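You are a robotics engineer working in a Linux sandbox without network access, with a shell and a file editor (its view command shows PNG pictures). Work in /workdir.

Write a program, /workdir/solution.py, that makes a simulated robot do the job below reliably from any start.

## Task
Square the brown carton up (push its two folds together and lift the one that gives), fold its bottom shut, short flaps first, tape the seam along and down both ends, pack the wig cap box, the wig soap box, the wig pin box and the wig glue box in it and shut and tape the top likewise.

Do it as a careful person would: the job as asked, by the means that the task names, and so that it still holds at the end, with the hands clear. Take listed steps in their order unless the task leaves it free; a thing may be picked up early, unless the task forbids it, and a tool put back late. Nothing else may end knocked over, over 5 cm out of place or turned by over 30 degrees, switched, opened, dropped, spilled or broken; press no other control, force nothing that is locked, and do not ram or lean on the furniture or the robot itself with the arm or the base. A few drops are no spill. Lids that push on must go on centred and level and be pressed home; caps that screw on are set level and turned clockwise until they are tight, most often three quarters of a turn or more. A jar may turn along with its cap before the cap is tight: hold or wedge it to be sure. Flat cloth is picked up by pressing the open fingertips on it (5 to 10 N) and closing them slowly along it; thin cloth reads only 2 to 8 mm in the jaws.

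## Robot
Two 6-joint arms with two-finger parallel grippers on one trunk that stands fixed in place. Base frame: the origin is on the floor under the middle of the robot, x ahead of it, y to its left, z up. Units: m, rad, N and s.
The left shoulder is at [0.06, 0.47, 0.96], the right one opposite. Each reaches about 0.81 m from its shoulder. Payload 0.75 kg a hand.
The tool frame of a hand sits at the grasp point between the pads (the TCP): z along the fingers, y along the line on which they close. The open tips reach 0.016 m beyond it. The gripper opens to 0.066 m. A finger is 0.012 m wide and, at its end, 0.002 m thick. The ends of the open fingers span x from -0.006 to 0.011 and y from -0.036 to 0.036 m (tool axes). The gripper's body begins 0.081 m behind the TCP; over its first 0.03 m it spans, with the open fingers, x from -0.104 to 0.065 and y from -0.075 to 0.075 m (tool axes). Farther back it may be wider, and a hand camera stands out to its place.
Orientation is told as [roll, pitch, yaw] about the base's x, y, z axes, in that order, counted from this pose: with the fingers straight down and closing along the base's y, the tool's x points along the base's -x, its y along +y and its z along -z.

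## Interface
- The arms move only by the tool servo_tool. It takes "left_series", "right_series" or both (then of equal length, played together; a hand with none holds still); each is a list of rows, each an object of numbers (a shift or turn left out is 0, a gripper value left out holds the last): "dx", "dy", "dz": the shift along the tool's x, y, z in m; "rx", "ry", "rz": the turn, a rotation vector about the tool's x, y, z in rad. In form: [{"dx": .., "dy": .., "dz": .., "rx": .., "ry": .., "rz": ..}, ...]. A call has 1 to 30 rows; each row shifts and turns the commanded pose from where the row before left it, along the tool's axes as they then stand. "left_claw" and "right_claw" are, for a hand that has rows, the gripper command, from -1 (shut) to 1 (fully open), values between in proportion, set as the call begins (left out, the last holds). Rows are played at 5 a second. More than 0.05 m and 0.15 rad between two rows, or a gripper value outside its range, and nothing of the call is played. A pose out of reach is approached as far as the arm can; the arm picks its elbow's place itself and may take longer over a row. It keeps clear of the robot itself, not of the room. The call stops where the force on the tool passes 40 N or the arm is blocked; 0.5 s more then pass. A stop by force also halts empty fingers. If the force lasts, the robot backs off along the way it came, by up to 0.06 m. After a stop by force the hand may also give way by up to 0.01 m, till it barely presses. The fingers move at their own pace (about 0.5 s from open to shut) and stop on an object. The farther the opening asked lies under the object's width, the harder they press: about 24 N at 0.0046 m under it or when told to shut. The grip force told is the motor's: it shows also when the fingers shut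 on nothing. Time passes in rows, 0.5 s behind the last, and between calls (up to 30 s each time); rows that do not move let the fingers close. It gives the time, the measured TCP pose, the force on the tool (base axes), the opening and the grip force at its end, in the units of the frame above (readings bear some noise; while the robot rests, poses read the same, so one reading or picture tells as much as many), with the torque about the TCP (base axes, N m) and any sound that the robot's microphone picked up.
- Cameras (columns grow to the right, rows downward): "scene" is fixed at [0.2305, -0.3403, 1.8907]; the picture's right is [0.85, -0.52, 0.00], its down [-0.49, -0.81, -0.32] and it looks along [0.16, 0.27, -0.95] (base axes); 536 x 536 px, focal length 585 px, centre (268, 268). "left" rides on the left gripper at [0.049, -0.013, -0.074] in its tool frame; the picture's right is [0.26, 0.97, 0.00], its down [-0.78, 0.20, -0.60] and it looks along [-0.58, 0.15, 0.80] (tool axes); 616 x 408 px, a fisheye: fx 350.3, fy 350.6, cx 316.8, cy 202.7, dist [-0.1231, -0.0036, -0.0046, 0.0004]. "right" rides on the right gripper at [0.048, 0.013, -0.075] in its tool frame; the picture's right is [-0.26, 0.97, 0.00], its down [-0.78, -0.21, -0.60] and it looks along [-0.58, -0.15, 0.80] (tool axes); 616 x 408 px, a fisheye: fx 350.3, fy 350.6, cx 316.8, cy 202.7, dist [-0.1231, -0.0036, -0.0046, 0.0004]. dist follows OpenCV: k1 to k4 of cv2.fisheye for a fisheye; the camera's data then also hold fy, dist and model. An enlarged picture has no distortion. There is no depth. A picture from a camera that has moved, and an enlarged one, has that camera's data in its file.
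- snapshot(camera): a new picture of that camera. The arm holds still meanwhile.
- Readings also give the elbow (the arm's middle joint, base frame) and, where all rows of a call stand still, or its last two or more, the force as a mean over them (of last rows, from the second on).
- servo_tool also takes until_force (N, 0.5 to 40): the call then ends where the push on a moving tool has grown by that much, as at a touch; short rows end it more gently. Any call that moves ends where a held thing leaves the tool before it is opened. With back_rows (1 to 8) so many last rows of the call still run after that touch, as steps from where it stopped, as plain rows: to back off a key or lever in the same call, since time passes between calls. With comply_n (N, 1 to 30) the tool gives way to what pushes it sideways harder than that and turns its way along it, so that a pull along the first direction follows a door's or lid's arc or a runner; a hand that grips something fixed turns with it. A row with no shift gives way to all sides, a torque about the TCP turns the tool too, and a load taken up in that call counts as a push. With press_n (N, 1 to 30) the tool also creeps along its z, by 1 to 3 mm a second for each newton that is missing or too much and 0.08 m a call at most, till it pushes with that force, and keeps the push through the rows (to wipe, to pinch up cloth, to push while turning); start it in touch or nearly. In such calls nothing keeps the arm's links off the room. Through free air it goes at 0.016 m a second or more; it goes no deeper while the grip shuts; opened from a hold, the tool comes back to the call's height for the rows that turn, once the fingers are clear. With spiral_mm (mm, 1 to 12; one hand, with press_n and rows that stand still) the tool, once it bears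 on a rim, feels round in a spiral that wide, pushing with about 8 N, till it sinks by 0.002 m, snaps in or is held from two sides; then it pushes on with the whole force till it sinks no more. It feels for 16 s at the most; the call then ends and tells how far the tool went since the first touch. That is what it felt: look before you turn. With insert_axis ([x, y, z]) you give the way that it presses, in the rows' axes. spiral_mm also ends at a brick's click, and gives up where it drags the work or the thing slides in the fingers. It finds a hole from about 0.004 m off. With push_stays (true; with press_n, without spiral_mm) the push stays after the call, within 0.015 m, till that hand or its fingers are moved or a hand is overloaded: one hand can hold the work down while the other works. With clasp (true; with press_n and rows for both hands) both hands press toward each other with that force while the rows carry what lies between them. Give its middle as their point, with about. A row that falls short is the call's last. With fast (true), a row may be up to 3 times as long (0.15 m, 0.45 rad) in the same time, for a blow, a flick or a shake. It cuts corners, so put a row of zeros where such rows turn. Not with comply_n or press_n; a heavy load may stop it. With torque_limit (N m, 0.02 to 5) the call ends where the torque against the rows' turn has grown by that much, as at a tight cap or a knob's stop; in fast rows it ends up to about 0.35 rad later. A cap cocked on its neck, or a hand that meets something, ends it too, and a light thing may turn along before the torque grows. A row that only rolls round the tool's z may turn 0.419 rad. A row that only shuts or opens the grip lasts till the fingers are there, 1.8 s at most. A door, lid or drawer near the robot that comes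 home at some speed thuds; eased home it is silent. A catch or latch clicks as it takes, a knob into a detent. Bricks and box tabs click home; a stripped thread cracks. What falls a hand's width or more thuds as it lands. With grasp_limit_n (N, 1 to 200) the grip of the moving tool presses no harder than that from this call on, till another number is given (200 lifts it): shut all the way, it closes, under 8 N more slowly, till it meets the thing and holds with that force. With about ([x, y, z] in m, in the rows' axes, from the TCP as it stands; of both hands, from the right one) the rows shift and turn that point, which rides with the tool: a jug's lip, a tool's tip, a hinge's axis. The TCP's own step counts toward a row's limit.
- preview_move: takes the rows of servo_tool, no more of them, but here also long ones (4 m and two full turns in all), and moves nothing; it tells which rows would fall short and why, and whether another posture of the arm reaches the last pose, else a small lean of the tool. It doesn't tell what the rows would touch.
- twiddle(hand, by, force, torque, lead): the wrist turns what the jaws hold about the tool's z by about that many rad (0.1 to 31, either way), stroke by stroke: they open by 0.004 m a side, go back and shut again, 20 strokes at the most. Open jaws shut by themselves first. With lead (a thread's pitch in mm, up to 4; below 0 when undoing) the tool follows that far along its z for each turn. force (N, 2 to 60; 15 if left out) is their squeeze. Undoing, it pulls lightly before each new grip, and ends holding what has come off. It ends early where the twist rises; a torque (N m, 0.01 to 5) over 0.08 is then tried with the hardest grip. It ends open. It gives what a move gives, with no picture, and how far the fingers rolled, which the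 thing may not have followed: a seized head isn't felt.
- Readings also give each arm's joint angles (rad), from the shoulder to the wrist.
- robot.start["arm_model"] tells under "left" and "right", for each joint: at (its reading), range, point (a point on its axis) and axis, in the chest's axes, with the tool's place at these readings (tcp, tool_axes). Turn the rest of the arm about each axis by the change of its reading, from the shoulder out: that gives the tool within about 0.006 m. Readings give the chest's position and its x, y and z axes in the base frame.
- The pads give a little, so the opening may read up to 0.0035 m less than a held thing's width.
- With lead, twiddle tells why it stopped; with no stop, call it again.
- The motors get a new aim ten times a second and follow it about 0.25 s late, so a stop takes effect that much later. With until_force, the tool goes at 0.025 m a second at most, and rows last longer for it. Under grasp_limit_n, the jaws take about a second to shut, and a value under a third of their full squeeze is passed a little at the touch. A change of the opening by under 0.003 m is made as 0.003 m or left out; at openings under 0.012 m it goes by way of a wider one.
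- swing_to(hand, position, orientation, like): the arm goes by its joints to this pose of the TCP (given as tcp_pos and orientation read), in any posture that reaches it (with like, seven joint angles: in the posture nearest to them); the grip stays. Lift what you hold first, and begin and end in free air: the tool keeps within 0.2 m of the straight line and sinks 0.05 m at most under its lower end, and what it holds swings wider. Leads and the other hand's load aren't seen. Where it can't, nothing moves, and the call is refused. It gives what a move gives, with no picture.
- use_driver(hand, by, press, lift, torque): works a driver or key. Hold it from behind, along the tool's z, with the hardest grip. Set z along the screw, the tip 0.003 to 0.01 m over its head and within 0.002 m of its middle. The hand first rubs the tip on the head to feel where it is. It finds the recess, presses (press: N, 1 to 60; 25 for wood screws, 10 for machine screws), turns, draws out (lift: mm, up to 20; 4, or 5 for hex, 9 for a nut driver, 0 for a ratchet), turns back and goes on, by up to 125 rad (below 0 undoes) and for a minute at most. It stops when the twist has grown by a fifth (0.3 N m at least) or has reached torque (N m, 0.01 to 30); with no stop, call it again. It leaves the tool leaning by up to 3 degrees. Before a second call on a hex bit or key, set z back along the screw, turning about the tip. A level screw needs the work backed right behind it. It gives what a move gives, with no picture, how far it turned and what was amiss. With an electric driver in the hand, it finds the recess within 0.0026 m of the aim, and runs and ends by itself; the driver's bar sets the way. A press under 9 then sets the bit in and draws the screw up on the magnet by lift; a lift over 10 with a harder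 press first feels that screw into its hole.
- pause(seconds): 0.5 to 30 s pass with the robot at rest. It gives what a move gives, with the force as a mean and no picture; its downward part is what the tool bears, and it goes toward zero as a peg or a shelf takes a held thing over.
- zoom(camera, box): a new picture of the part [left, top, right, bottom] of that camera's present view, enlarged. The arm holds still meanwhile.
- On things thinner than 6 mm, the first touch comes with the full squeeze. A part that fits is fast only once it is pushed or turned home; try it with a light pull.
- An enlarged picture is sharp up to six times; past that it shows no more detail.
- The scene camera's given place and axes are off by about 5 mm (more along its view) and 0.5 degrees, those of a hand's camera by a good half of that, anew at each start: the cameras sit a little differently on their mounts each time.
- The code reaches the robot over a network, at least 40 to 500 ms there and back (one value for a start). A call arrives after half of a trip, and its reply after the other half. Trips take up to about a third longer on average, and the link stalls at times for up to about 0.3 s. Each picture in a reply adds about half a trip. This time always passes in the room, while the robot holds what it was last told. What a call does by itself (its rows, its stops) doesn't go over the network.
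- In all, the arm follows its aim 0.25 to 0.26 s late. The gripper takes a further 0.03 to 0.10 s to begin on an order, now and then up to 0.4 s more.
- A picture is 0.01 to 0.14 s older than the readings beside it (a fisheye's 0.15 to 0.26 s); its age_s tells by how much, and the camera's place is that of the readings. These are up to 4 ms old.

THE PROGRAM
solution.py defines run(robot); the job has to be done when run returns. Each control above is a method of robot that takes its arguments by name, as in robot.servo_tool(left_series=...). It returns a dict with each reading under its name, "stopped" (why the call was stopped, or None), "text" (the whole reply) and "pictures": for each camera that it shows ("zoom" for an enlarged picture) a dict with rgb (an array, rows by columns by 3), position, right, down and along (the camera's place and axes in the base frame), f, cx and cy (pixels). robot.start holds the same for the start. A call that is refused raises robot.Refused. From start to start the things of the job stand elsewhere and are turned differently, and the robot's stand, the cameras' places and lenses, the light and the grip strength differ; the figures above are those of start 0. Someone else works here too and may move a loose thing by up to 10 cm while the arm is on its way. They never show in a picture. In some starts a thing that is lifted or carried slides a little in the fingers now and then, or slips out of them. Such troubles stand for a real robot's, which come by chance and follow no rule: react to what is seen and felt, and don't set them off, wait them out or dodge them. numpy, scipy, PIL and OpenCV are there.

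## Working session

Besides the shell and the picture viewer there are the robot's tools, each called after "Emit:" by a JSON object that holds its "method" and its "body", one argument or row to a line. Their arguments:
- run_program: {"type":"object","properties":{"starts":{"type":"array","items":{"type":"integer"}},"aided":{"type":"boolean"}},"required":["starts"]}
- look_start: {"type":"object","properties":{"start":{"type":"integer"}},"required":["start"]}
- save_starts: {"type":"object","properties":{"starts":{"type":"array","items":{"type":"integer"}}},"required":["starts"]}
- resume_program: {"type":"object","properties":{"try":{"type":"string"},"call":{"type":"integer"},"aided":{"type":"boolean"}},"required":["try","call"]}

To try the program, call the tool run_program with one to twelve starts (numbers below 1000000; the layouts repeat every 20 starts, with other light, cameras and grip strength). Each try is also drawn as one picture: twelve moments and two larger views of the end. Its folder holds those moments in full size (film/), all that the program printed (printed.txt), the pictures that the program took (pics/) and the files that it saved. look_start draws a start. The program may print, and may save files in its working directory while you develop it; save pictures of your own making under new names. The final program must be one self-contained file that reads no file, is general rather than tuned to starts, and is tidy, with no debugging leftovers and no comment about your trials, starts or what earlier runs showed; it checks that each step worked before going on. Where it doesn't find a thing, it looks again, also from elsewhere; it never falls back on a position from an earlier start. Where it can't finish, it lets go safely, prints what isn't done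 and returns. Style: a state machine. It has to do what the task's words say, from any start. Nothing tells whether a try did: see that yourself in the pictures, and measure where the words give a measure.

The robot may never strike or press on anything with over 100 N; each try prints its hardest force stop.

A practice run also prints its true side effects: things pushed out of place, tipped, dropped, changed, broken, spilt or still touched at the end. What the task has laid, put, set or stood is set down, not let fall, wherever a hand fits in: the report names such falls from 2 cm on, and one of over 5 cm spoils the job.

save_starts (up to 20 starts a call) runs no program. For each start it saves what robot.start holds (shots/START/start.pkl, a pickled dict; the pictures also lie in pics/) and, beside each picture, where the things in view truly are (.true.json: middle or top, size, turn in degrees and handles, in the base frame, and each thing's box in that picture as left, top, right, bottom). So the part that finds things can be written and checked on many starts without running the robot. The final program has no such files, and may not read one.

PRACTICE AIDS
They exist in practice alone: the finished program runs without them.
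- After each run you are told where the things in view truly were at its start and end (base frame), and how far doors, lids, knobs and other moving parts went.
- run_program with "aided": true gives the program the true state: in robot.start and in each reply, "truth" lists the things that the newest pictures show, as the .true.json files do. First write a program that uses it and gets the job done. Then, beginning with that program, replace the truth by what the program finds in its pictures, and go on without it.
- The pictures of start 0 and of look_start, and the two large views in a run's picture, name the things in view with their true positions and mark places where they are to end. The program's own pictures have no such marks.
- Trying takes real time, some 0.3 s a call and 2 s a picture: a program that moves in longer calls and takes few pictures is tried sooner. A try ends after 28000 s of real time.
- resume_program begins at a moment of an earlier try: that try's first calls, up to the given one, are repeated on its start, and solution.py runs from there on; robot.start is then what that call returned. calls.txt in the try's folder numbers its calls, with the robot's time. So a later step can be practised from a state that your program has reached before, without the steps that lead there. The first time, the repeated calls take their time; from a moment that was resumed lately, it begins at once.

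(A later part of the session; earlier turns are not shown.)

```bash
cd /workdir; cat src/a_base.py src/b_arms.py src/c_carton.py
```

```text
import numpy as np
import cv2
from scipy.optimize import least_squares
from scipy.spatial.transform import Rotation

X, Y, Z = np.eye(3)
HANDS = ("left", "right")
SIDE = {"left": 1.0, "right": -1.0}
DOWN = np.diag([-1.0, 1.0, -1.0])
rad = np.radians


# ---------------------------------------------------------------- geometry

def unit(v):
    v = np.asarray(v, float)
    return v / (np.linalg.norm(v, axis=-1, keepdims=True) + 1e-12)


def rot(axis, angle=1.0):
    return cv2.Rodrigues(np.asarray(axis, float) * angle)[0]


def rotvec(R):
    return Rotation.from_matrix(R).as_rotvec()


def pose(p=(0, 0, 0), R=None):
    T = np.eye(4)
    T[:3, 3] = p
    if R is not None:
        T[:3, :3] = R
    return T


def inv(T):
    return pose(-T[:3, :3].T @ T[:3, 3], T[:3, :3].T)


def apply(T, points):
    return np.asarray(points, float) @ T[:3, :3].T + T[:3, 3]


def shifted(T, d):
    return pose(T[:3, 3] + d, T[:3, :3])


def aim(along, closing):
    """Tool axes with the fingers along one direction, closing as nearly as can be along another."""
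    z = unit(along)
    y = unit(closing - z * (z @ closing))
    return np.column_stack([np.cross(y, z), y, z])


def blend(A, B, t):
    turn = rotvec(A[:3, :3].T @ B[:3, :3])
    return pose(A[:3, 3] * (1 - t) + B[:3, 3] * t, A[:3, :3] @ rot(turn, t))


def gap(A, B):
    return np.linalg.norm(A[:3, 3] - B[:3, 3]), np.linalg.norm(rotvec(A[:3, :3].T @ B[:3, :3]))


def wrap(a, period=2 * np.pi):
    return (a + period / 2) % period - period / 2


# ---------------------------------------------------------------- arm kinematics

UPPER, ELBOW_SET, FOREARM, HAND = 0.3, 0.06, 0.3, 0.2
Q_LOW = np.array([-3.05, -1.81, 0.04, -3.05, -1.83, -3.05])
Q_HIGH = np.array([3.05, 1.22, 3.10, 3.05, 2.19, 3.05])
STRETCHED = 0.5


def shoulder(hand):
    return np.array([0.06, 0.47 * SIDE[hand], 0.96])


def forward(hand, q):
    """Tool pose for six joint angles, all counted as on the right arm."""
    base = rot(Z, q[0])
    fore = base @ rot(Y, q[1] + q[2])
    R = fore @ rot(Z, q[3]) @ rot(Y, q[4]) @ rot(Z, q[5])
    elbow = shoulder(hand) + base @ rot(Y, q[1]) @ [ELBOW_SET, 0, UPPER]
    return pose(elbow + FOREARM * fore[:, 2] + HAND * R[:, 2], R)


def inverse(hand, T, near):
    """Joint angles for a tool pose, in the wrist posture nearest to the given angles."""
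    w = T[:3, 3] - HAND * T[:3, 2] - shoulder(hand)
    upper, bend = np.hypot(UPPER, ELBOW_SET), np.arctan2(ELBOW_SET, UPPER)
    elbow = np.arccos(np.clip((w @ w - upper ** 2 - FOREARM ** 2) / (2 * upper * FOREARM), -1, 1))
    lean = np.arctan2(np.hypot(w[0], w[1]), w[2])
    lean -= np.arctan2(FOREARM * np.sin(elbow), upper + FOREARM * np.cos(elbow))
    arm = [np.arctan2(w[1], w[0]), lean - bend, elbow + bend]
    M = (rot(Z, arm[0]) @ rot(Y, arm[1] + arm[2])).T @ T[:3, :3]
    options = []
    for s in (1, -1):
        wrist = [np.arctan2(s * M[1, 2], s * M[0, 2]), s * np.arccos(np.clip(M[2, 2], -1, 1)),
                 np.arctan2(s * M[2, 1], -s * M[2, 0])]
        q = np.array(arm + wrist)
        options.append(near + wrap(q - near))
    return min(options, key=lambda q: np.abs(q - near).sum())


def room(q):
    """How far a posture keeps from the ends of the joints and from a stretched elbow."""
    return min((q - Q_LOW).min(), (Q_HIGH - q).min(), q[2] - STRETCHED)


def read_pose(reply, hand):
    R = Rotation.from_euler("xyz", reply[hand + "_orientation"]).as_matrix() @ DOWN
    return pose(reply[hand + "_tcp_pos"], R)


def read_joints(reply, hand):
    s = -SIDE[hand]
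    return np.array(reply[hand + "_joint angles"])[[0, 1, 3, 4, 5, 6]] * [s, 1, 1, s, 1, s]


def rows_for(start, path):
    rows = []
    for T in path:
        step = inv(start) @ T
        values = np.r_[step[:3, 3], rotvec(step[:3, :3])]
        rows.append(dict(zip(("dx", "dy", "dz", "rx", "ry", "rz"), map(float, values))))
        start = T
    return rows


# ---------------------------------------------------------------- motion

STIFFNESS = np.array([140.0, 110.0, 380.0, 60.0, 120.0, 20.0])
JAW = 0.066
TIP = 0.016
TABLE = 0.74


class Trouble(Exception):
    """A step did not work out."""


def yielding(hand, q, T):
    """How far each joint sags under the arm's weight, and how far its friction holds it back."""
    base, top = rot(Z, q[0]), shoulder(hand)
    out = base[:, 0]
    elbow = top + base @ rot(Y, q[1]) @ [ELBOW_SET, 0, UPPER]
    wrist, palm = T[:3, 3] - HAND * T[:3, 2], T[:3, 3] - 0.1 * T[:3, 2]
    fore = base @ rot(Y, q[1] + q[2])
    droop = np.cross(T[:3, 2], -Z)
    at_shoulder = ((palm - top) + 0.8 * (wrist - top) + 0.9 * (elbow - top)) @ out
    at_elbow = ((palm - elbow) + 0.6 * (wrist - elbow)) @ out
    sag = [0, 1 + 22.5 * at_shoulder, 14 * at_elbow, 6.5 * droop @ fore[:, 2], 4 * droop @ (fore @ rot(Z, q[3]))[:, 1], 0]
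    friction = [3, 6.4 + 14.5 * abs(at_shoulder), 4.6 + 7 * abs(at_elbow), 4.5, 4, 3]
    return np.array(sag) / 1000, np.array(friction) / 1000


def torques(hand, q, T, force):
    """The joint torques with which the tool exerts a force."""
    base, top, tip = rot(Z, q[0]), shoulder(hand), T[:3, 3]
    elbow = top + base @ rot(Y, q[1]) @ [ELBOW_SET, 0, UPPER]
    wrist, fore = tip - HAND * T[:3, 2], base @ rot(Y, q[1] + q[2])
    axes = [Z, base[:, 1], base[:, 1], fore[:, 2], (fore @ rot(Z, q[3]))[:, 1], T[:3, 2]]
    return np.array([a @ np.cross(tip - p, force) for a, p in zip(axes, [top, top, elbow, wrist, wrist, wrist])])


class Arm:
    """What was commanded of one arm, and where it was read to be."""

    def __init__(self, hand):
        self.hand = hand
        self.lead = np.zeros(6)
        self.trim = np.zeros(6)
        self.push = np.zeros(3)
        self.sent = self.goal = self.q = None

    def read(self, reply):
        self.at = read_pose(reply, self.hand)
        self.joints = inverse(self.hand, self.at, read_joints(reply, self.hand))
        self.width = reply[self.hand + "_grip_width"]
        self.force = np.array(reply[self.hand + "_contact_force"])

    def command_for(self, T):
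        """The pose to ask for so that the arm, held back by its friction, comes to T."""
        q = inverse(self.hand, T, self.q)
        sag, self.friction = yielding(self.hand, q, T)
        self.lead = np.clip(self.lead + 5.0 * (q - self.q), -self.friction, self.friction)
        self.trim *= np.exp(-np.abs(q - self.q).max() / 0.3)
        self.q, self.goal = q, T
        give = torques(self.hand, q, T, self.push) / STIFFNESS
        return forward(self.hand, q - sag + give + self.lead + self.trim)

    def restart(self, sent):
        """Go on from where the arm is, given what it was last commanded."""
        self.sent, self.goal, self.q = sent, self.at, self.joints
        self.lead, self.trim, self.push = np.zeros(6), np.zeros(6), np.zeros(3)

    def miss(self):
        return self.at[:3, 3] - self.goal[:3, 3]


class Body:
    """Both arms, moved along paths that are given in the base frame."""

    def __init__(self, robot):
        self.robot = robot
        self.arms = {hand: Arm(hand) for hand in HANDS}
        self.take(robot.start)

    def __getitem__(self, hand):
        return self.arms[hand]

    def take(self, reply):
        self.reply = reply
        for arm in self.arms.values():
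            arm.read(reply)
        return reply

    def swing(self, hand, T, like=None):
        """Go by the joints to a pose; afterwards the commanded pose is known exactly."""
        arm = self[hand]
        q = inverse(hand, T, arm.joints if like is None else like)
        sent = forward(hand, q - yielding(hand, q, T)[0])
        s = -SIDE[hand]
        angles = Rotation.from_matrix(sent[:3, :3] @ DOWN).as_euler("xyz")
        self.take(self.robot.swing_to(hand=hand, position=sent[:3, 3].tolist(), orientation=angles.tolist(),
                                      like=np.insert(q * [s, 1, 1, s, 1, s], 2, 0.0).tolist()))
        arm.restart(sent)

    def play(self, commands, claws, **options):
        """Send commanded poses as rows, with more rows put in where a step is too long for one."""
        legs = {hand: list(zip([self[hand].sent] + path, path)) for hand, path in commands.items()}
        parts = [int(max(max(d / 0.045, a / 0.14) for d, a in (gap(*leg) for leg in step))) + 1 for step in zip(*legs.values())]
        commands = {hand: [blend(A, B, (k + 1) / n) for (A, B), n in zip(legs[hand], parts) for k in range(n)] for hand in legs}
        count = sum(parts)
        for first in range(0, count, 30):
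            call = dict(options)
            for hand, path in commands.items():
                arm, part = self[hand], path[first:first + 30]
                call[hand + "_series"] = rows_for(arm.sent, part)
                arm.sent = part[-1]
                if hand in claws:
                    call[hand + "_claw"] = float(np.clip(2 * claws[hand] / JAW - 1, -1, 1))
            if self.take(self.robot.servo_tool(**call))["stopped"]:
                for hand in commands:
                    arm = self[hand]
                    arm.restart(forward(hand, arm.joints - yielding(hand, arm.joints, arm.at)[0]))
                raise Trouble("the move was stopped: %s" % self.reply["stopped"])

    def move(self, speed=0.12, claws=None, push=None, rows=1, **paths):
        """Run hands through equally many poses, in step with each other.

        push gives the force that a hand is to exert: one for the end of its path, or one for each pose.
        """
        paths = {h: [self[h].goal] + (p if isinstance(p, list) else [p]) for h, p in paths.items()}
        legs = len(next(iter(paths.values()))) - 1
        cost = [max(max(d / (0.2 * speed), a / min(0.1, speed)) for d, a in (gap(p[i], p[i + 1]) for p in paths.values()))
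                for i in range(legs)]
        marks = np.r_[0, np.cumsum(np.array(cost) + 1e-6)]
        count = max(int(np.ceil(marks[-1])), rows)
        shares = np.linspace(0, 1, count + 1)[1:]
        places = np.interp(shares * marks[-1], marks, np.arange(legs + 1))
        steps = np.minimum(places.astype(int), legs - 1)
        tracks = {h: [blend(p[i], p[i + 1], at - i) for i, at in zip(steps, places)] for h, p in paths.items()}
        for hand, track in tracks.items():
            q = self[hand].q
            for T in track:
                q, before = inverse(hand, T, q), q
                if room(q) < 0 or np.abs(q - before).max() > 0.45:
                    raise Trouble("the %s arm can't go through %s %s" % (hand, T[:3, 3].round(2), q.round(2)))
        commands = {}
        for hand, track in tracks.items():
            arm = self[hand]
            forces = np.vstack([arm.push, (push or {}).get(hand, arm.push)])
            commands[hand] = []
            for at, T in zip(places if len(forces) > 2 else shares, track):
                arm.push = np.array([np.interp(at, np.arange(len(forces)), f) for f in forces.T])
                commands[hand].append(arm.command_for(T))
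        self.play(commands, claws or {})

    def settle(self, *hands, within=0.0015, tries=3):
        """Work off what the free hands still lack of their goals."""
        for _ in range(tries):
            commands = {}
            for hand in hands:
                arm = self[hand]
                if np.linalg.norm(arm.miss()) > within:
                    lack = arm.q - arm.joints
                    turned = (lack * arm.lead < 0) & (np.abs(lack) > 0.002)
                    arm.trim += np.clip(lack, -0.03, 0.03) * np.where(turned, 0.5, 1.0)
                    arm.lead = np.where(turned, np.sign(lack) * arm.friction * 0.8, arm.lead)
                    commands[hand] = [arm.command_for(arm.goal)] * 2
            if not commands:
                return
            self.play(commands, {})

    def grip(self, rows=4, limit=None, **widths):
        options = {} if limit is None else {"grasp_limit_n": limit}
        self.play({hand: [self[hand].sent] * rows for hand in widths}, widths, **options)

    def touch(self, hand, way, most, first=0.004, step=0.004, lag=0.0035):
        """Creep on until the hand stays behind its goal; returns the pose at which it bears."""
        arm = self[hand]
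        start, slack, gone = arm.goal, arm.miss() @ way, first
        while gone < most + step:
            self.move(0.03, **{hand: shifted(start, way * gone)})
            if arm.miss() @ way < min(slack, 0.0) - lag:
                reached = (arm.at[:3, 3] - start[:3, 3]) @ way
                return shifted(start, way * reached)
            gone += step
        return None
# ---------------------------------------------------------------- the carton

LENGTH, WIDTH, HEIGHT, FLAP, CARD = 0.22, 0.15, 0.101, 0.076, 0.0035
WALLS = ("front", "left", "back", "right")
ENDS = {"lower": -1.0, "upper": 1.0}
FLAPS = [(wall, end) for end in ENDS for wall in WALLS]


class Carton:
    """Pose and shape. Its x runs along the seams to the left, its y from front to back wall, its z along the tube."""

    def __init__(self, T, corner=np.pi / 2, flaps=(0,) * 8):
        self.T, self.corner, self.flaps = T, corner, np.array(flaps, float)

    def at(self, T):
        return Carton(T, self.corner, self.flaps)

    def folded(self, walls, angle):
        """The same carton with the upper flaps of some walls at another angle."""
        flaps = self.flaps.copy()
        flaps[[FLAPS.index((wall, "upper")) for wall in walls]] = angle
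        return Carton(self.T, self.corner, flaps)

    def flipped(self):
        """The same carton, told with its two ends swapped."""
        return Carton(self.T @ np.diag([1.0, -1, -1, 1]), np.pi - self.corner, self.flaps[[6, 5, 4, 7, 2, 1, 0, 3]])

    def panels(self):
        """By name: a frame at the middle (x along the hinge, z out of the carton) and the half sizes."""
        slant = np.array([-np.cos(self.corner), np.sin(self.corner), 0])
        found = {}
        for wall, along, middle, size, half in (("front", X, -slant * WIDTH / 2, LENGTH, HEIGHT / 2),
                                                ("left", slant, X * LENGTH / 2, WIDTH, HEIGHT / 2 - CARD),
                                                ("back", -X, slant * WIDTH / 2, LENGTH, HEIGHT / 2),
                                                ("right", -slant, -X * LENGTH / 2, WIDTH, HEIGHT / 2 - CARD)):
            out = np.array([along[1], -along[0], 0])
            middle = middle + out * CARD / 2
            found[wall] = self.T @ pose(middle, np.array([along, Z, out]).T), np.array([size / 2, half, CARD / 2])
            for end, s in ENDS.items():
                angle = self.flaps[FLAPS.index((wall, end))]
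                reach = s * Z * np.cos(angle) - out * np.sin(angle)
                axes = np.array([s * along, reach, out * np.cos(angle) + s * Z * np.sin(angle)]).T
                found[wall, end] = (self.T @ pose(middle + s * half * Z + reach * FLAP / 2, axes),
                                    np.array([size / 2 - 0.001, FLAP / 2, CARD / 2]))
        return found

    def blocks(self, but=()):
        return [panel for name, panel in self.panels().items() if name not in but]

    def corners(self):
        signs = np.array([(i, j, k) for i in (-1, 1) for j in (-1, 1) for k in (-1, 1)])
        return np.concatenate([apply(T, signs * half) for T, half in self.blocks()])

    def on_table(self, R, place, lift=0.0):
        """The same carton turned to these axes, its middle over a place and its lowest edge on the table."""
        low = self.at(pose(R=R)).corners()[:, 2].min()
        return self.at(pose([place[0], place[1], TABLE + lift - low], R))

    def on_flap(self, wall, r, off=0.0):
        """A point on the outside of an upper flap, this far from the middle of its hinge."""
        return apply(self.panels()[wall, "upper"][0], [0, r - FLAP / 2, CARD / 2 + off])
```

```bash
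cd /workdir; cat src/d_plan.py src/m_hands.py src/p_flaps.py src/q_tape.py
```

```text
# ---------------------------------------------------------------- keeping clear

def hand_balls(hand, width):
    """The hand as balls (x, y, z, radius) in its tool frame; the fingertips come first."""
    balls = []
    for back in (3, 11, 20, 30, 42, 55, 68, 80):
        radius, half = min(2.5 + 0.1 * back, 9), min(5.3 + 0.27 * back, 27)
        across = 500 * width + min(1 + 0.44 * back, 27) - radius
        balls += [(x * (half - radius), s * across, back, radius) for s in (-1, 1) for x in (-1, 1)]
    balls += [(x, y, 102, 13) for x in (-8, 8) for y in np.linspace(-63, 63, 8)]
    balls += [(52, -13 * SIDE[hand], 95, 16), (34, -13 * SIDE[hand], 108, 12), (-42, 0, 140, 15)]
    balls += [(x, y, back, 16) for x in (-70, -90) for y in (-10, 10) for back in (133, 146)]
    balls += [(0, 0, back, 32) for back in (132, 160, 188, 216)]
    return np.array(balls) * [0.001, 0.001, -0.001, 0.001] + [0, 0, TIP, 0]


FINGERTIPS = 16


def arm_balls(hand, q, T, shape):
    """Centres and radii of hand and forearm for a row of postures."""
    lean = q[:, 1] + q[:, 2]
    fore = np.stack([np.cos(q[:, 0]) * np.sin(lean), np.sin(q[:, 0]) * np.sin(lean), np.cos(lean)], -1)
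    wrist = T[:, :3, 3] - HAND * T[:, :3, 2]
    links = wrist[:, None] - fore[:, None] * np.linspace(0.04, FOREARM, 6)[:, None]
    centres = np.einsum("nij,bj->nbi", T[:, :3, :3], shape[:, :3]) + T[:, None, :3, 3]
    return np.concatenate([centres, links], 1), np.r_[shape[:, 3], np.full(6, 0.035)]


def distances(points, blocks):
    """How far each point lies from the nearest of some blocks, given as (frame, half sizes)."""
    if not blocks:
        return np.full(points.shape[:-1], np.inf)
    frames, halves = np.array([b[0] for b in blocks]), np.array([b[1] for b in blocks])
    axes = frames[:, :3, :3].transpose(1, 0, 2).reshape(3, -1)
    origins = np.einsum("mi,mij->mj", frames[:, :3, 3], frames[:, :3, :3])
    beyond = np.abs((points @ axes).reshape(*points.shape[:-1], -1, 3) - origins) - halves
    return (np.linalg.norm(np.maximum(beyond, 0), axis=-1) + np.minimum(beyond.max(-1), 0)).min(-1)


def block(low, high):
    low, high = np.array(low, float), np.array(high, float)
    return pose((low + high) / 2), (high - low) / 2


TRUNK = [block((-0.4, -0.7, 0.3), (0.16, 0.7, 0.89))]
TABLE_TOP = block((-1, -2, 0), (2, 2, TABLE))


def postures(hand, T):
    """Joint angles for a row of poses: with the wrist bent one way, and bent the other."""
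    w = T[:, :3, 3] - HAND * T[:, :3, 2] - shoulder(hand)
    upper, bend = np.hypot(UPPER, ELBOW_SET), np.arctan2(ELBOW_SET, UPPER)
    cosine = ((w * w).sum(1) - upper ** 2 - FOREARM ** 2) / (2 * upper * FOREARM)
    elbow = np.arccos(np.clip(cosine, -1, 1))
    lean = np.arctan2(np.hypot(w[:, 0], w[:, 1]), w[:, 2])
    lean -= np.arctan2(FOREARM * np.sin(elbow), upper + FOREARM * np.cos(elbow))
    arm = [np.arctan2(w[:, 1], w[:, 0]), lean - bend, elbow + bend - np.maximum(cosine - 1, 0)]
    fore = Rotation.from_euler("ZY", np.column_stack([arm[0], lean + elbow])).as_matrix()
    M = fore.transpose(0, 2, 1) @ T[:, :3, :3]
    return [np.column_stack(arm + [np.arctan2(s * M[:, 1, 2], s * M[:, 0, 2]), s * np.arccos(np.clip(M[:, 2, 2], -1, 1)),
                                   np.arctan2(s * M[:, 2, 1], -s * M[:, 2, 0])]) for s in (1, -1)]


def strain(q):
    """A cost for a row of postures; from 100 on they can't be gone through."""
    ends = np.minimum(q - Q_LOW, Q_HIGH - q).min()
    elbow, wrist = q[:, 2].min() - STRETCHED, np.abs(q[:, 4]).min()
    jump = np.abs(np.diff(q, axis=0)).max() if len(q) > 1 else 0
    lack = max(0.08 - ends, 0.04 - elbow, 0.15 - wrist, jump - 1.2)
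    return (100 + 100 * lack if lack > 0 else 0) + sum(
        weight * max(0, 1 - value / ample) ** 2 for weight, value, ample in ((4, ends, 0.5), (6, elbow, 0.6), (5, wrist, 0.6)))


def dense(path, step=0.02, turn=0.15):
    """A path with poses filled in, and for each of them the number of the nearest given pose."""
    poses, numbers = [path[0]], [0]
    for i, (A, B) in enumerate(zip(path, path[1:])):
        far, angle = gap(A, B)
        count = int(max(far / step, angle / turn)) + 1
        poses += [blend(A, B, (k + 1) / count) for k in range(count)]
        numbers += [i + round((k + 1) / count) for k in range(count)]
    return np.array(poses), np.array(numbers)


def arm_blocks(hand, q, width):
    """An arm as blocks, for the other one to keep clear of."""
    T = forward(hand, q)
    parts = [((0, 0, 17), (11, 500 * width + 10, 18)), ((0, 0, 62), (26, 500 * width + 26, 27)), ((0, 0, 102), (21, 76, 13)),
             ((45, -13 * SIDE[hand], 100), (22, 16, 20)), ((-68, 0, 139), (38, 26, 22)), ((0, 0, 180), (32, 32, 68))]
    blocks = [(T @ pose(np.array(at) * [0.001, 0.001, -0.001] + TIP * Z), np.array(half) / 1000) for at, half in parts]
    fore = rot(Z, q[0]) @ rot(Y, q[1] + q[2])
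    return blocks + [(pose(T[:3, 3] - HAND * T[:3, 2] - fore[:, 2] * FOREARM / 2, fore), np.array([0.035, 0.035, 0.18]))]


def gaps(hand, q, T, shape, blocks, skip=0):
    """The least gap between the arm and the blocks in each of some postures."""
    centres, radii = arm_balls(hand, q, T, shape)
    return (distances(centres[:, skip:], blocks) - radii[skip:]).min(1)


def tight(room_left, ample):
    return 8 * max(0, 1 - room_left / ample) ** 2


class Way:
    """A path for one hand, with the joint angles that go with it and its cost."""

    def __init__(self, hand, key, path, q, cost):
        self.hand, self.key, self.path, self.q, self.cost = hand, key, path, q, cost
        self.gap = self.graze = np.inf


def choose(hand, options, shape, fixed, scenes=None, near=None, ample=0.02):
    """The best of some paths, given as (key, cost, poses).

    scenes gives, for a key, two lists of blocks for each pose: those to keep clear of, and those that the fingertips work on.
    """
    ways = []
    for key, cost, path in options:
        for q in postures(hand, np.array(path)):
            away = 0 if near is None else 0.2 * np.abs(q[0] - near)[3:].sum()
            ways.append(Way(hand, key, path, q, cost + strain(q) + away))
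    ways.sort(key=lambda way: way.cost)
    best = None
    for way in ways:
        if best is not None and way.cost >= best.cost:
            break
        T, bare = np.array(way.path), way.cost
        way.gap = min(gaps(hand, way.q, T, shape, fixed).min(), gaps(hand, way.q, T, shape, [TABLE_TOP], 2 * FINGERTIPS).min())
        way.cost = bare + tight(way.gap, ample)
        for i, (avoided, touched) in list(enumerate(scenes(way.key) if scenes else []))[::-1]:
            if best is not None and way.cost >= best.cost:
                break
            way.gap = min(way.gap, gaps(hand, way.q[i:i + 1], T[i:i + 1], shape, avoided)[0])
            way.graze = min(way.graze, gaps(hand, way.q[i:i + 1], T[i:i + 1], shape, touched, FINGERTIPS)[0])
            way.cost = bare + tight(way.gap, ample) + tight(way.graze + 0.004, 0.012) / 2
        if best is None or way.cost < best.cost:
            best = way
    return best


def detours(hand, start, goal, shape, blocks):
    """Ways from one posture to another: straight away, a swing by the joints, and straight in; the best first."""
    def straight(q, rise, inward):
        T = forward(hand, q)
        back = unit((shoulder(hand) - T[:3, 3]) * [1, 1, 0])
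        poses, postures_on_it = dense([T, shifted(T, rise * Z + inward * back)])[0], [q]
        for P in poses[1:]:
            postures_on_it.append(inverse(hand, P, postures_on_it[-1]))
        Q = np.array(postures_on_it)
        if rise + inward == 0:
            return 0, q
        clear = gaps(hand, Q, poses, shape, blocks)
        stuck = min(room(p) for p in Q[1:]) < 0.02 or np.abs(np.diff(Q, axis=0)).max() > 0.4
        return 0.6 + 4 * (rise + inward) + 100 * stuck + 3 * tight(clear[1:].min() + 0.002, min(max(clear[0], 0.004), 0.02)), Q[-1]

    def swung(*through):
        cost = 0
        for a, b in zip(through, through[1:]):
            Q = np.linspace(a, b, int(np.abs(b - a).max() / 0.08) + 2)
            T = np.array([forward(hand, q) for q in Q])
            chord = np.linspace(T[0, :3, 3], T[-1, :3, 3], len(T))
            strays = np.linalg.norm(T[:, :3, 3] - chord, axis=1).max() > 0.18 or T[:, 2, 3].min() < chord[:, 2].min() - 0.04
            cost += 0.5 + 50 * strays + 3 * tight(gaps(hand, Q, T, shape, blocks).min(), 0.045)
        return cost

    steps = ((0, 0), (0.04, 0), (0.08, 0.03), (0.14, 0.08), (0.2, 0.12), (0.03, 0.08), (0.08, 0.16), (0.3, 0.15))
    outs, ins = ([straight(q, *step) for step in steps] for q in (start, goal))
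    found = []
    for cost, a, b in sorted(((c + d, a, b) for c, a in outs for d, b in ins), key=lambda way: way[0]):
        if found and cost + 0.5 > min(way[0] for way in found) + 0.5:
            break
        found.append((cost + swung(a, b), [a, b]))
        if found[-1][0] > cost + 2:
            middle = np.r_[0.6 * (a[0] + b[0]) / 2, -0.5, 1.7, (a[3:] + b[3:]) / 2]
            found.append((cost + swung(a, middle, b), [a, middle, b]))
    return sorted(found, key=lambda way: way[0])


# ---------------------------------------------------------------- the work place

def tip_pose(tip, R, edge=0.0):
    """The tool pose that puts the middle of the fingertips, or an edge of them, at a point."""
    return pose(tip - R @ [edge, 0, TIP], R)


def other(hand):
    return HANDS[hand == "left"]


class Bench:
    """The robot with what it knows of the things round it."""

    def __init__(self, robot):
        self.robot, self.body = robot, Body(robot)
        self.things, self.carton = {}, None
        self.loads = {hand: np.zeros((0, 4)) for hand in HANDS}

    def shape(self, hand, width=None):
        return np.r_[hand_balls(hand, self.body[hand].width if width is None else width), self.loads[hand]]

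    def fixed(self, but=()):
        return TRUNK + [thing for name, thing in self.things.items() if name not in but]

    def arm(self, hand):
        return arm_blocks(hand, self.body[hand].joints, self.body[hand].width)

    def travel(self, hand, q, width=None):
        """Bring a hand to a posture, round all that is known to be in the way."""
        arm = self.body[hand]
        blocks = self.fixed() + [TABLE_TOP] + self.arm(other(hand)) + (self.carton.blocks() if self.carton else [])
        shape = self.shape(hand, max(arm.width, width or 0))
        start = arm.joints if arm.q is None else arm.q
        for cost, through in detours(hand, start, q, shape, blocks)[:3]:
            self.note("travel", hand, round(cost, 1), len(through))
            if cost > 60:
                break
            try:
                if through[0] is not start:
                    self.body.move(0.2, **{hand: forward(hand, through[0])})
                for posture in through[1:]:
                    self.body.swing(hand, forward(hand, posture), posture)
            except self.robot.Refused:
                self.note("refused")
                start = arm.q
                continue
            claws = {} if width is None else {hand: width}
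            if through[-1] is not q or claws:
                self.body.move(0.15, claws, **{hand: forward(hand, q)})
            return
        raise Trouble("the %s hand finds no free way" % hand)

    def enter(self, way, width=None):
        self.note(way.hand, way.key, "cost %.1f gap %.0f graze %.0f" % (way.cost, way.gap * 1000, way.graze * 1000), way.q[0].round(2), way.q[-1].round(2))
        if way.cost > 100:
            raise Trouble("the %s hand can't get at its work" % way.hand)
        self.travel(way.hand, way.q[0], width)

    def park(self, hand):
        """Take a hand out of the way of the work."""
        q = np.array([-0.15 * SIDE[hand] * -1, -0.55, 1.9, 0, 1.3, 0])
        self.travel(hand, q)

    def note(self, *words):
        pass


# ---------------------------------------------------------------- turning the carton up and folding its flaps

SEAM = rad(40)
HANGING = rad(62)


def standing(heading):
    return rot(Z, heading)


class Folder(Bench):

    def turn_up(self, place):
        """Pinch the upper one of the near flaps, swing the lying carton under it and tip it onto its far flaps."""
        k = self.carton
        hinge, foot = np.array([0, (WIDTH + CARD) / 2, -HEIGHT / 2]), np.array([0, -WIDTH / 2 - CARD, HEIGHT / 2 + FLAP])
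        turn = wrap(SEAM - np.arctan2(k.T[1, 0], k.T[0, 0]))
        stood = k.on_table(rot(Z, turn) @ k.T[:3, :3] @ rot(X, np.pi / 2), place)

        def rolled(angle, lift):
            share = np.clip(angle / HANGING, 0, 1)
            R = rot(Z, turn * share) @ k.T[:3, :3] @ rot(X, angle)
            edge = apply(k.T, foot) * (1 - share) + apply(stood.T, foot) * share
            return pose(edge - R @ foot + lift * Z, R)

        def grip(T, bend, slant, flip, along, depth=0.026, aside=0.0, back=0.0):
            R = rot(X, bend) @ rot(Y, -slant) @ aim(Z, flip * Y)
            return T @ tip_pose(hinge + along * X + rot(X, bend) @ [0, aside, depth - FLAP] - back * R[:, 2], R)

        def path(pitch, *hold):
            open_at = k.T @ pose(rot(X, pitch) @ [0, 0, FLAP] - FLAP * Z)
            swing = [grip(rolled(s * HANGING, 0.025 * min(3 * s, 1)), pitch + s * (rad(30) - pitch), *hold) for s in np.linspace(0, 1, 8)]
            tip = [grip(rolled(rad(a), lift), rad(bend), *hold) for a, bend, lift in ((72, 24, 0.008), (81, 15, 0.002), (90, 5, -0.002))]
            return ([grip(open_at, pitch, *hold, 0.03, 0.016, back) for back in (0.06, 0)] + swing + tip
                    + [grip(stood.T, rad(5), *hold, back=0.06)])

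        keys = [(pitch, slant, flip, along) for pitch in rad([10, 20, 30, 38]) for slant in rad([-45, -30, -15, 0, 15, 30, 45])
                for flip in (1, -1) for along in (-0.04, 0, 0.04)]
        options = [(key, ((key[0] - rad(15)) / rad(12)) ** 2 + (key[1] / rad(45)) ** 2 + (key[3] / 0.05) ** 2, path(*key)) for key in keys]
        scene = [(k.blocks(but=[("back", "lower")]), [])] * 2
        way = min((choose(hand, options, hand_balls(hand, 0.05), self.fixed(), lambda key: scene, self.body[hand].joints, 0.015)
                   for hand in HANDS), key=lambda way: way.cost)
        hand = way.hand
        self.park(other(hand))
        self.enter(way, 0.06)
        self.body.move(0.06, **{hand: way.path[1]})
        self.body.move(0.03, {hand: 0.0}, rows=4, **{hand: way.path[2]})
        self.note("pinched", self.body[hand].width)
        self.body.move(0.12, **{hand: way.path[3:-4]})
        self.check("hanging")
        self.body.move(0.08, **{hand: way.path[-4:-1]})
        self.check("down")
        self.body.grip(**{hand: 0.03})
        self.body.move(0.08, **{hand: way.path[-1]})
        self.carton = stood.flipped()

    def pair(self, walls, stages, variants, shared):
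        """Plan both hands pushing two facing flaps; stages are (flap angle, reach from the hinge, stand-off)."""
        states = [self.carton.folded(walls.values(), angle) for angle, _, _ in stages]
        best = None
        for cost, offset in shared:
            ways = {}
            for hand in ("right", "left"):
                wall = walls[hand]
                tips = [k.on_flap(wall, r, off) + k.T[:3, :3] @ offset for k, (_, r, off) in zip(states, stages)]
                options = [(key, price, [tip_pose(tip, self.carton.T[:3, :3] @ R) for tip, R in zip(tips, axes)])
                           for key, price, axes in variants[hand]]
                mate = [arm_blocks("right", q, 0) for q in ways["right"].q] if ways else [[]] * len(states)
                mine = [(wall, "upper"), wall]
                near = [(w, "upper") for w in WALLS if k_flat(states[-1], w)]
                scene = [(k.blocks(but=mine + near) + blocks, [k.panels()[name] for name in mine]) for k, blocks in zip(states, mate)]
                ways[hand] = choose(hand, options, hand_balls(hand, 0), self.fixed(), lambda key: scene, self.body[hand].joints)
            total = cost + sum(way.cost for way in ways.values())
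            if best is None or total < best[0]:
                best = total, ways
        return best[1]

    def press(self, ways, walls, angles, force, seconds):
        """Run both hands along their ways against the flaps, keep them there for a while and come back."""
        for way in ways.values():
            self.enter(way, 0.0)
        self.body.move(0.1, **{hand: way.path[1:3] for hand, way in ways.items()})
        pushes = {hand: [-force * self.carton.folded([wall], a).panels()[wall, "upper"][0][:3, 2] for a in angles[3:]]
                  for hand, wall in walls.items()}
        self.body.move(0.07, push=pushes, **{hand: way.path[3:] for hand, way in ways.items()})
        self.check("pushed")
        if angles[-1] > np.pi / 2:
            self.body.settle(*HANDS, within=0.004, tries=1)
            self.check("settled")
        self.robot.pause(seconds=seconds)
        self.check("held")
        away = {hand: 0.045 * Z + 0.03 * self.carton.panels()[wall][0][:3, 2] for hand, wall in walls.items()}
        self.body.move(0.12, push={hand: 0 * Z for hand in HANDS},
                       **{hand: way.path[:3:-1] + [shifted(way.path[4], away[hand])] for hand, way in ways.items()})

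    def fold_short(self):
        """Push both short flaps far past level and keep them there, so that they spring back to about level."""
        angles = rad([-5, -5, 0, 20, 40, 60, 80, 100, 120, 140, 157])
        stages = [(a, np.interp(a, rad([90, 130]), [0.055, 0.044]), 0.002) for a in angles]
        stages[:2] = [(angles[0], 0.115, 0.03), (angles[0], 0.055, 0.025)]
        leans = np.interp(angles, rad([0, 90, 130, 160]), rad([35, 20, 8, -2]))
        variants = {hand: [((tilt, flip), 0, [rot(X, rad(tilt)) @ aim(-Z * np.cos(a) - SIDE[hand] * X * np.sin(a), flip * X) for a in leans])
                           for tilt in (-30, -20, -10, 0, 10, 20, 30) for flip in (1, -1)] for hand in HANDS}
        walls = {"left": "left", "right": "right"}
        ways = self.pair(walls, stages, variants, [((s / 0.04) ** 2, s * Y) for s in (-0.04, -0.02, 0, 0.02, 0.04)])
        self.press(ways, walls, angles, 3.0, 8)
        self.carton = self.carton.folded(walls.values(), rad(92))

    def fold_long(self):
        """Push both long flaps down flat; let go, they stand like a low roof."""
        angles = rad([-10, -10, 0, 15, 30, 45, 60, 75, 90])
        stages = [(a, 0.056, 0.002) for a in angles]
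        stages[:2] = [(angles[0], 0.12, 0.03), (angles[0], 0.056, 0.025)]
        stages[-1] = (angles[-1], 0.056, -0.001)
        variants = {hand: [((out, along, spin), (along / 60) ** 2,
                            [rot(X, -SIDE[hand] * rad(out + extra)) @ rot(Y, rad(along)) @ DOWN @ rot(Z, rad(spin))
                             for extra in np.interp(angles, rad([0, 90]), [15, 0])])
                           for out in (0, 12, 24, 36) for along in (-40, -20, 0, 20, 40) for spin in (0, 90, 180, 270)] for hand in HANDS}
        walls = {"left": "back", "right": "front"}
        ways = self.pair(walls, stages, variants, [((s / 0.04) ** 2, s * X) for s in (-0.04, 0)])
        self.press(ways, walls, angles, 3.5, 3)
        self.carton = self.carton.folded(walls.values(), rad(52))


def k_flat(k, wall):
    return wall in ("front", "back") and k.flaps[FLAPS.index((wall, "upper"))] > 1 or wall in ("left", "right") and k.flaps[4] > 1




# ---------------------------------------------------------------- the tape gun

ROLLER, ROLLER_RADIUS = np.array([0.1415, -0.0505, 0.003]), 0.012
PINCHED = np.array([-0.095, -0.0175, 0.004])
PIVOT = rad(130)
GUN_WEIGHT = 3.0
HALF = LENGTH / 2 + CARD
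GUN_BALLS = np.array([(141.5, -50.5, z, 12) for z in (-17, 0, 17)] + [(x, -17.5, 0, 17) for x in (-137, -110, -80, -50)]
                     + [(37 + 32 * np.cos(a), 9 + 32 * np.sin(a), z, 22) for a in np.arange(8) * np.pi / 4 for z in (-7, 7)]
                     + [(105, -30, z, 16) for z in (-13, 13)]) / 1000


def gun_hold(pivot):
    """The tool in the gun's frame, once the gun has swung this far between the fingertips."""
    return pose(PINCHED, rot(Y, -pivot) @ DOWN) @ pose((0.004 - TIP) * Z)


def gun_on(roller, lean):
    """The gun in a seam's frame (x the way of taping, z up), its handle leaning ahead of the roller."""
    R = rot(Y, lean) @ np.column_stack([-Z, -X, Y])
    return pose(roller - R @ ROLLER, R)


def seam_frame(k):
    return k.T @ pose((HEIGHT / 2 + CARD) * Z, rot(Z, np.pi))


class Taper(Folder):

    def carry(self, hold):
        self.hold = hold
        self.loads["left"] = np.zeros((0, 4)) if hold is None else np.c_[apply(inv(hold), GUN_BALLS[:, :3]), GUN_BALLS[:, 3]]

    def fetch_gun(self, G):
        """Pinch the handle from above, lift it till the gun hangs, and let it swing to its working angle."""
        grasp = G @ gun_hold(0)
        self.things.pop("red tape gun", None)
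        way = choose("left", [(0, 0, [shifted(grasp, 0.07 * Z), grasp])], hand_balls("left", 0.05), self.fixed(), None, self.body["left"].joints)
        self.enter(way, 0.05)
        self.body.move(0.08, left=grasp)
        self.body.settle("left")
        self.body.grip(limit=200, left=0.0)
        self.gcheck("gripped")
        foot, ahead = apply(G, ROLLER), G[:3, 0]
        reach = (ROLLER - PINCHED)[0]
        lift = [pose(apply(G, PINCHED) + reach * (np.sin(a) * Z + 0.6 * (1 - np.cos(a)) * ahead) + 0.03 * (a / 1.5) ** 4 * Z,
                     rot(G[:3, 1], -(PIVOT - np.pi / 2) * (a / 1.5) ** 2) @ grasp[:3, :3]) @ pose((0.004 - TIP) * Z) for a in np.linspace(0, 1.5, 7)[1:]]
        self.body.move(0.12, push={"left": [GUN_WEIGHT * Z] * len(lift)}, left=lift)
        self.gcheck("lifted")
        self.body.grip(rows=8, limit=10, left=0.0)
        self.gcheck("loose")
        self.body.grip(limit=200, left=0.0)
        self.carry(gun_hold(PIVOT))

    def hold_flaps(self, along=0.07):
        """Press both long flaps flat with the open fingertips of the right hand."""
        S = seam_frame(self.carton)
        options = []
        for lean in (25, 35, 45):
            for flip in (1, -1):
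                R = rot(Y, rad(lean)) @ aim(-Z, flip * Y)
                options.append(((lean, flip), ((lean - 35) / 20) ** 2, [S @ tip_pose(along * X + z * Z, R, 0.005 * np.sign(-R[2, 0])) for z in (0.075, 0.04, 0.0)]))
        way = choose("right", options, hand_balls("right", JAW), self.fixed(), None, self.body["right"].joints)
        self.enter(way, JAW)
        self.body.move(0.06, push={"right": [0 * Z, -9 * Z]}, right=[way.path[1], shifted(way.path[2], 0.005 * Z)])
        return way
```

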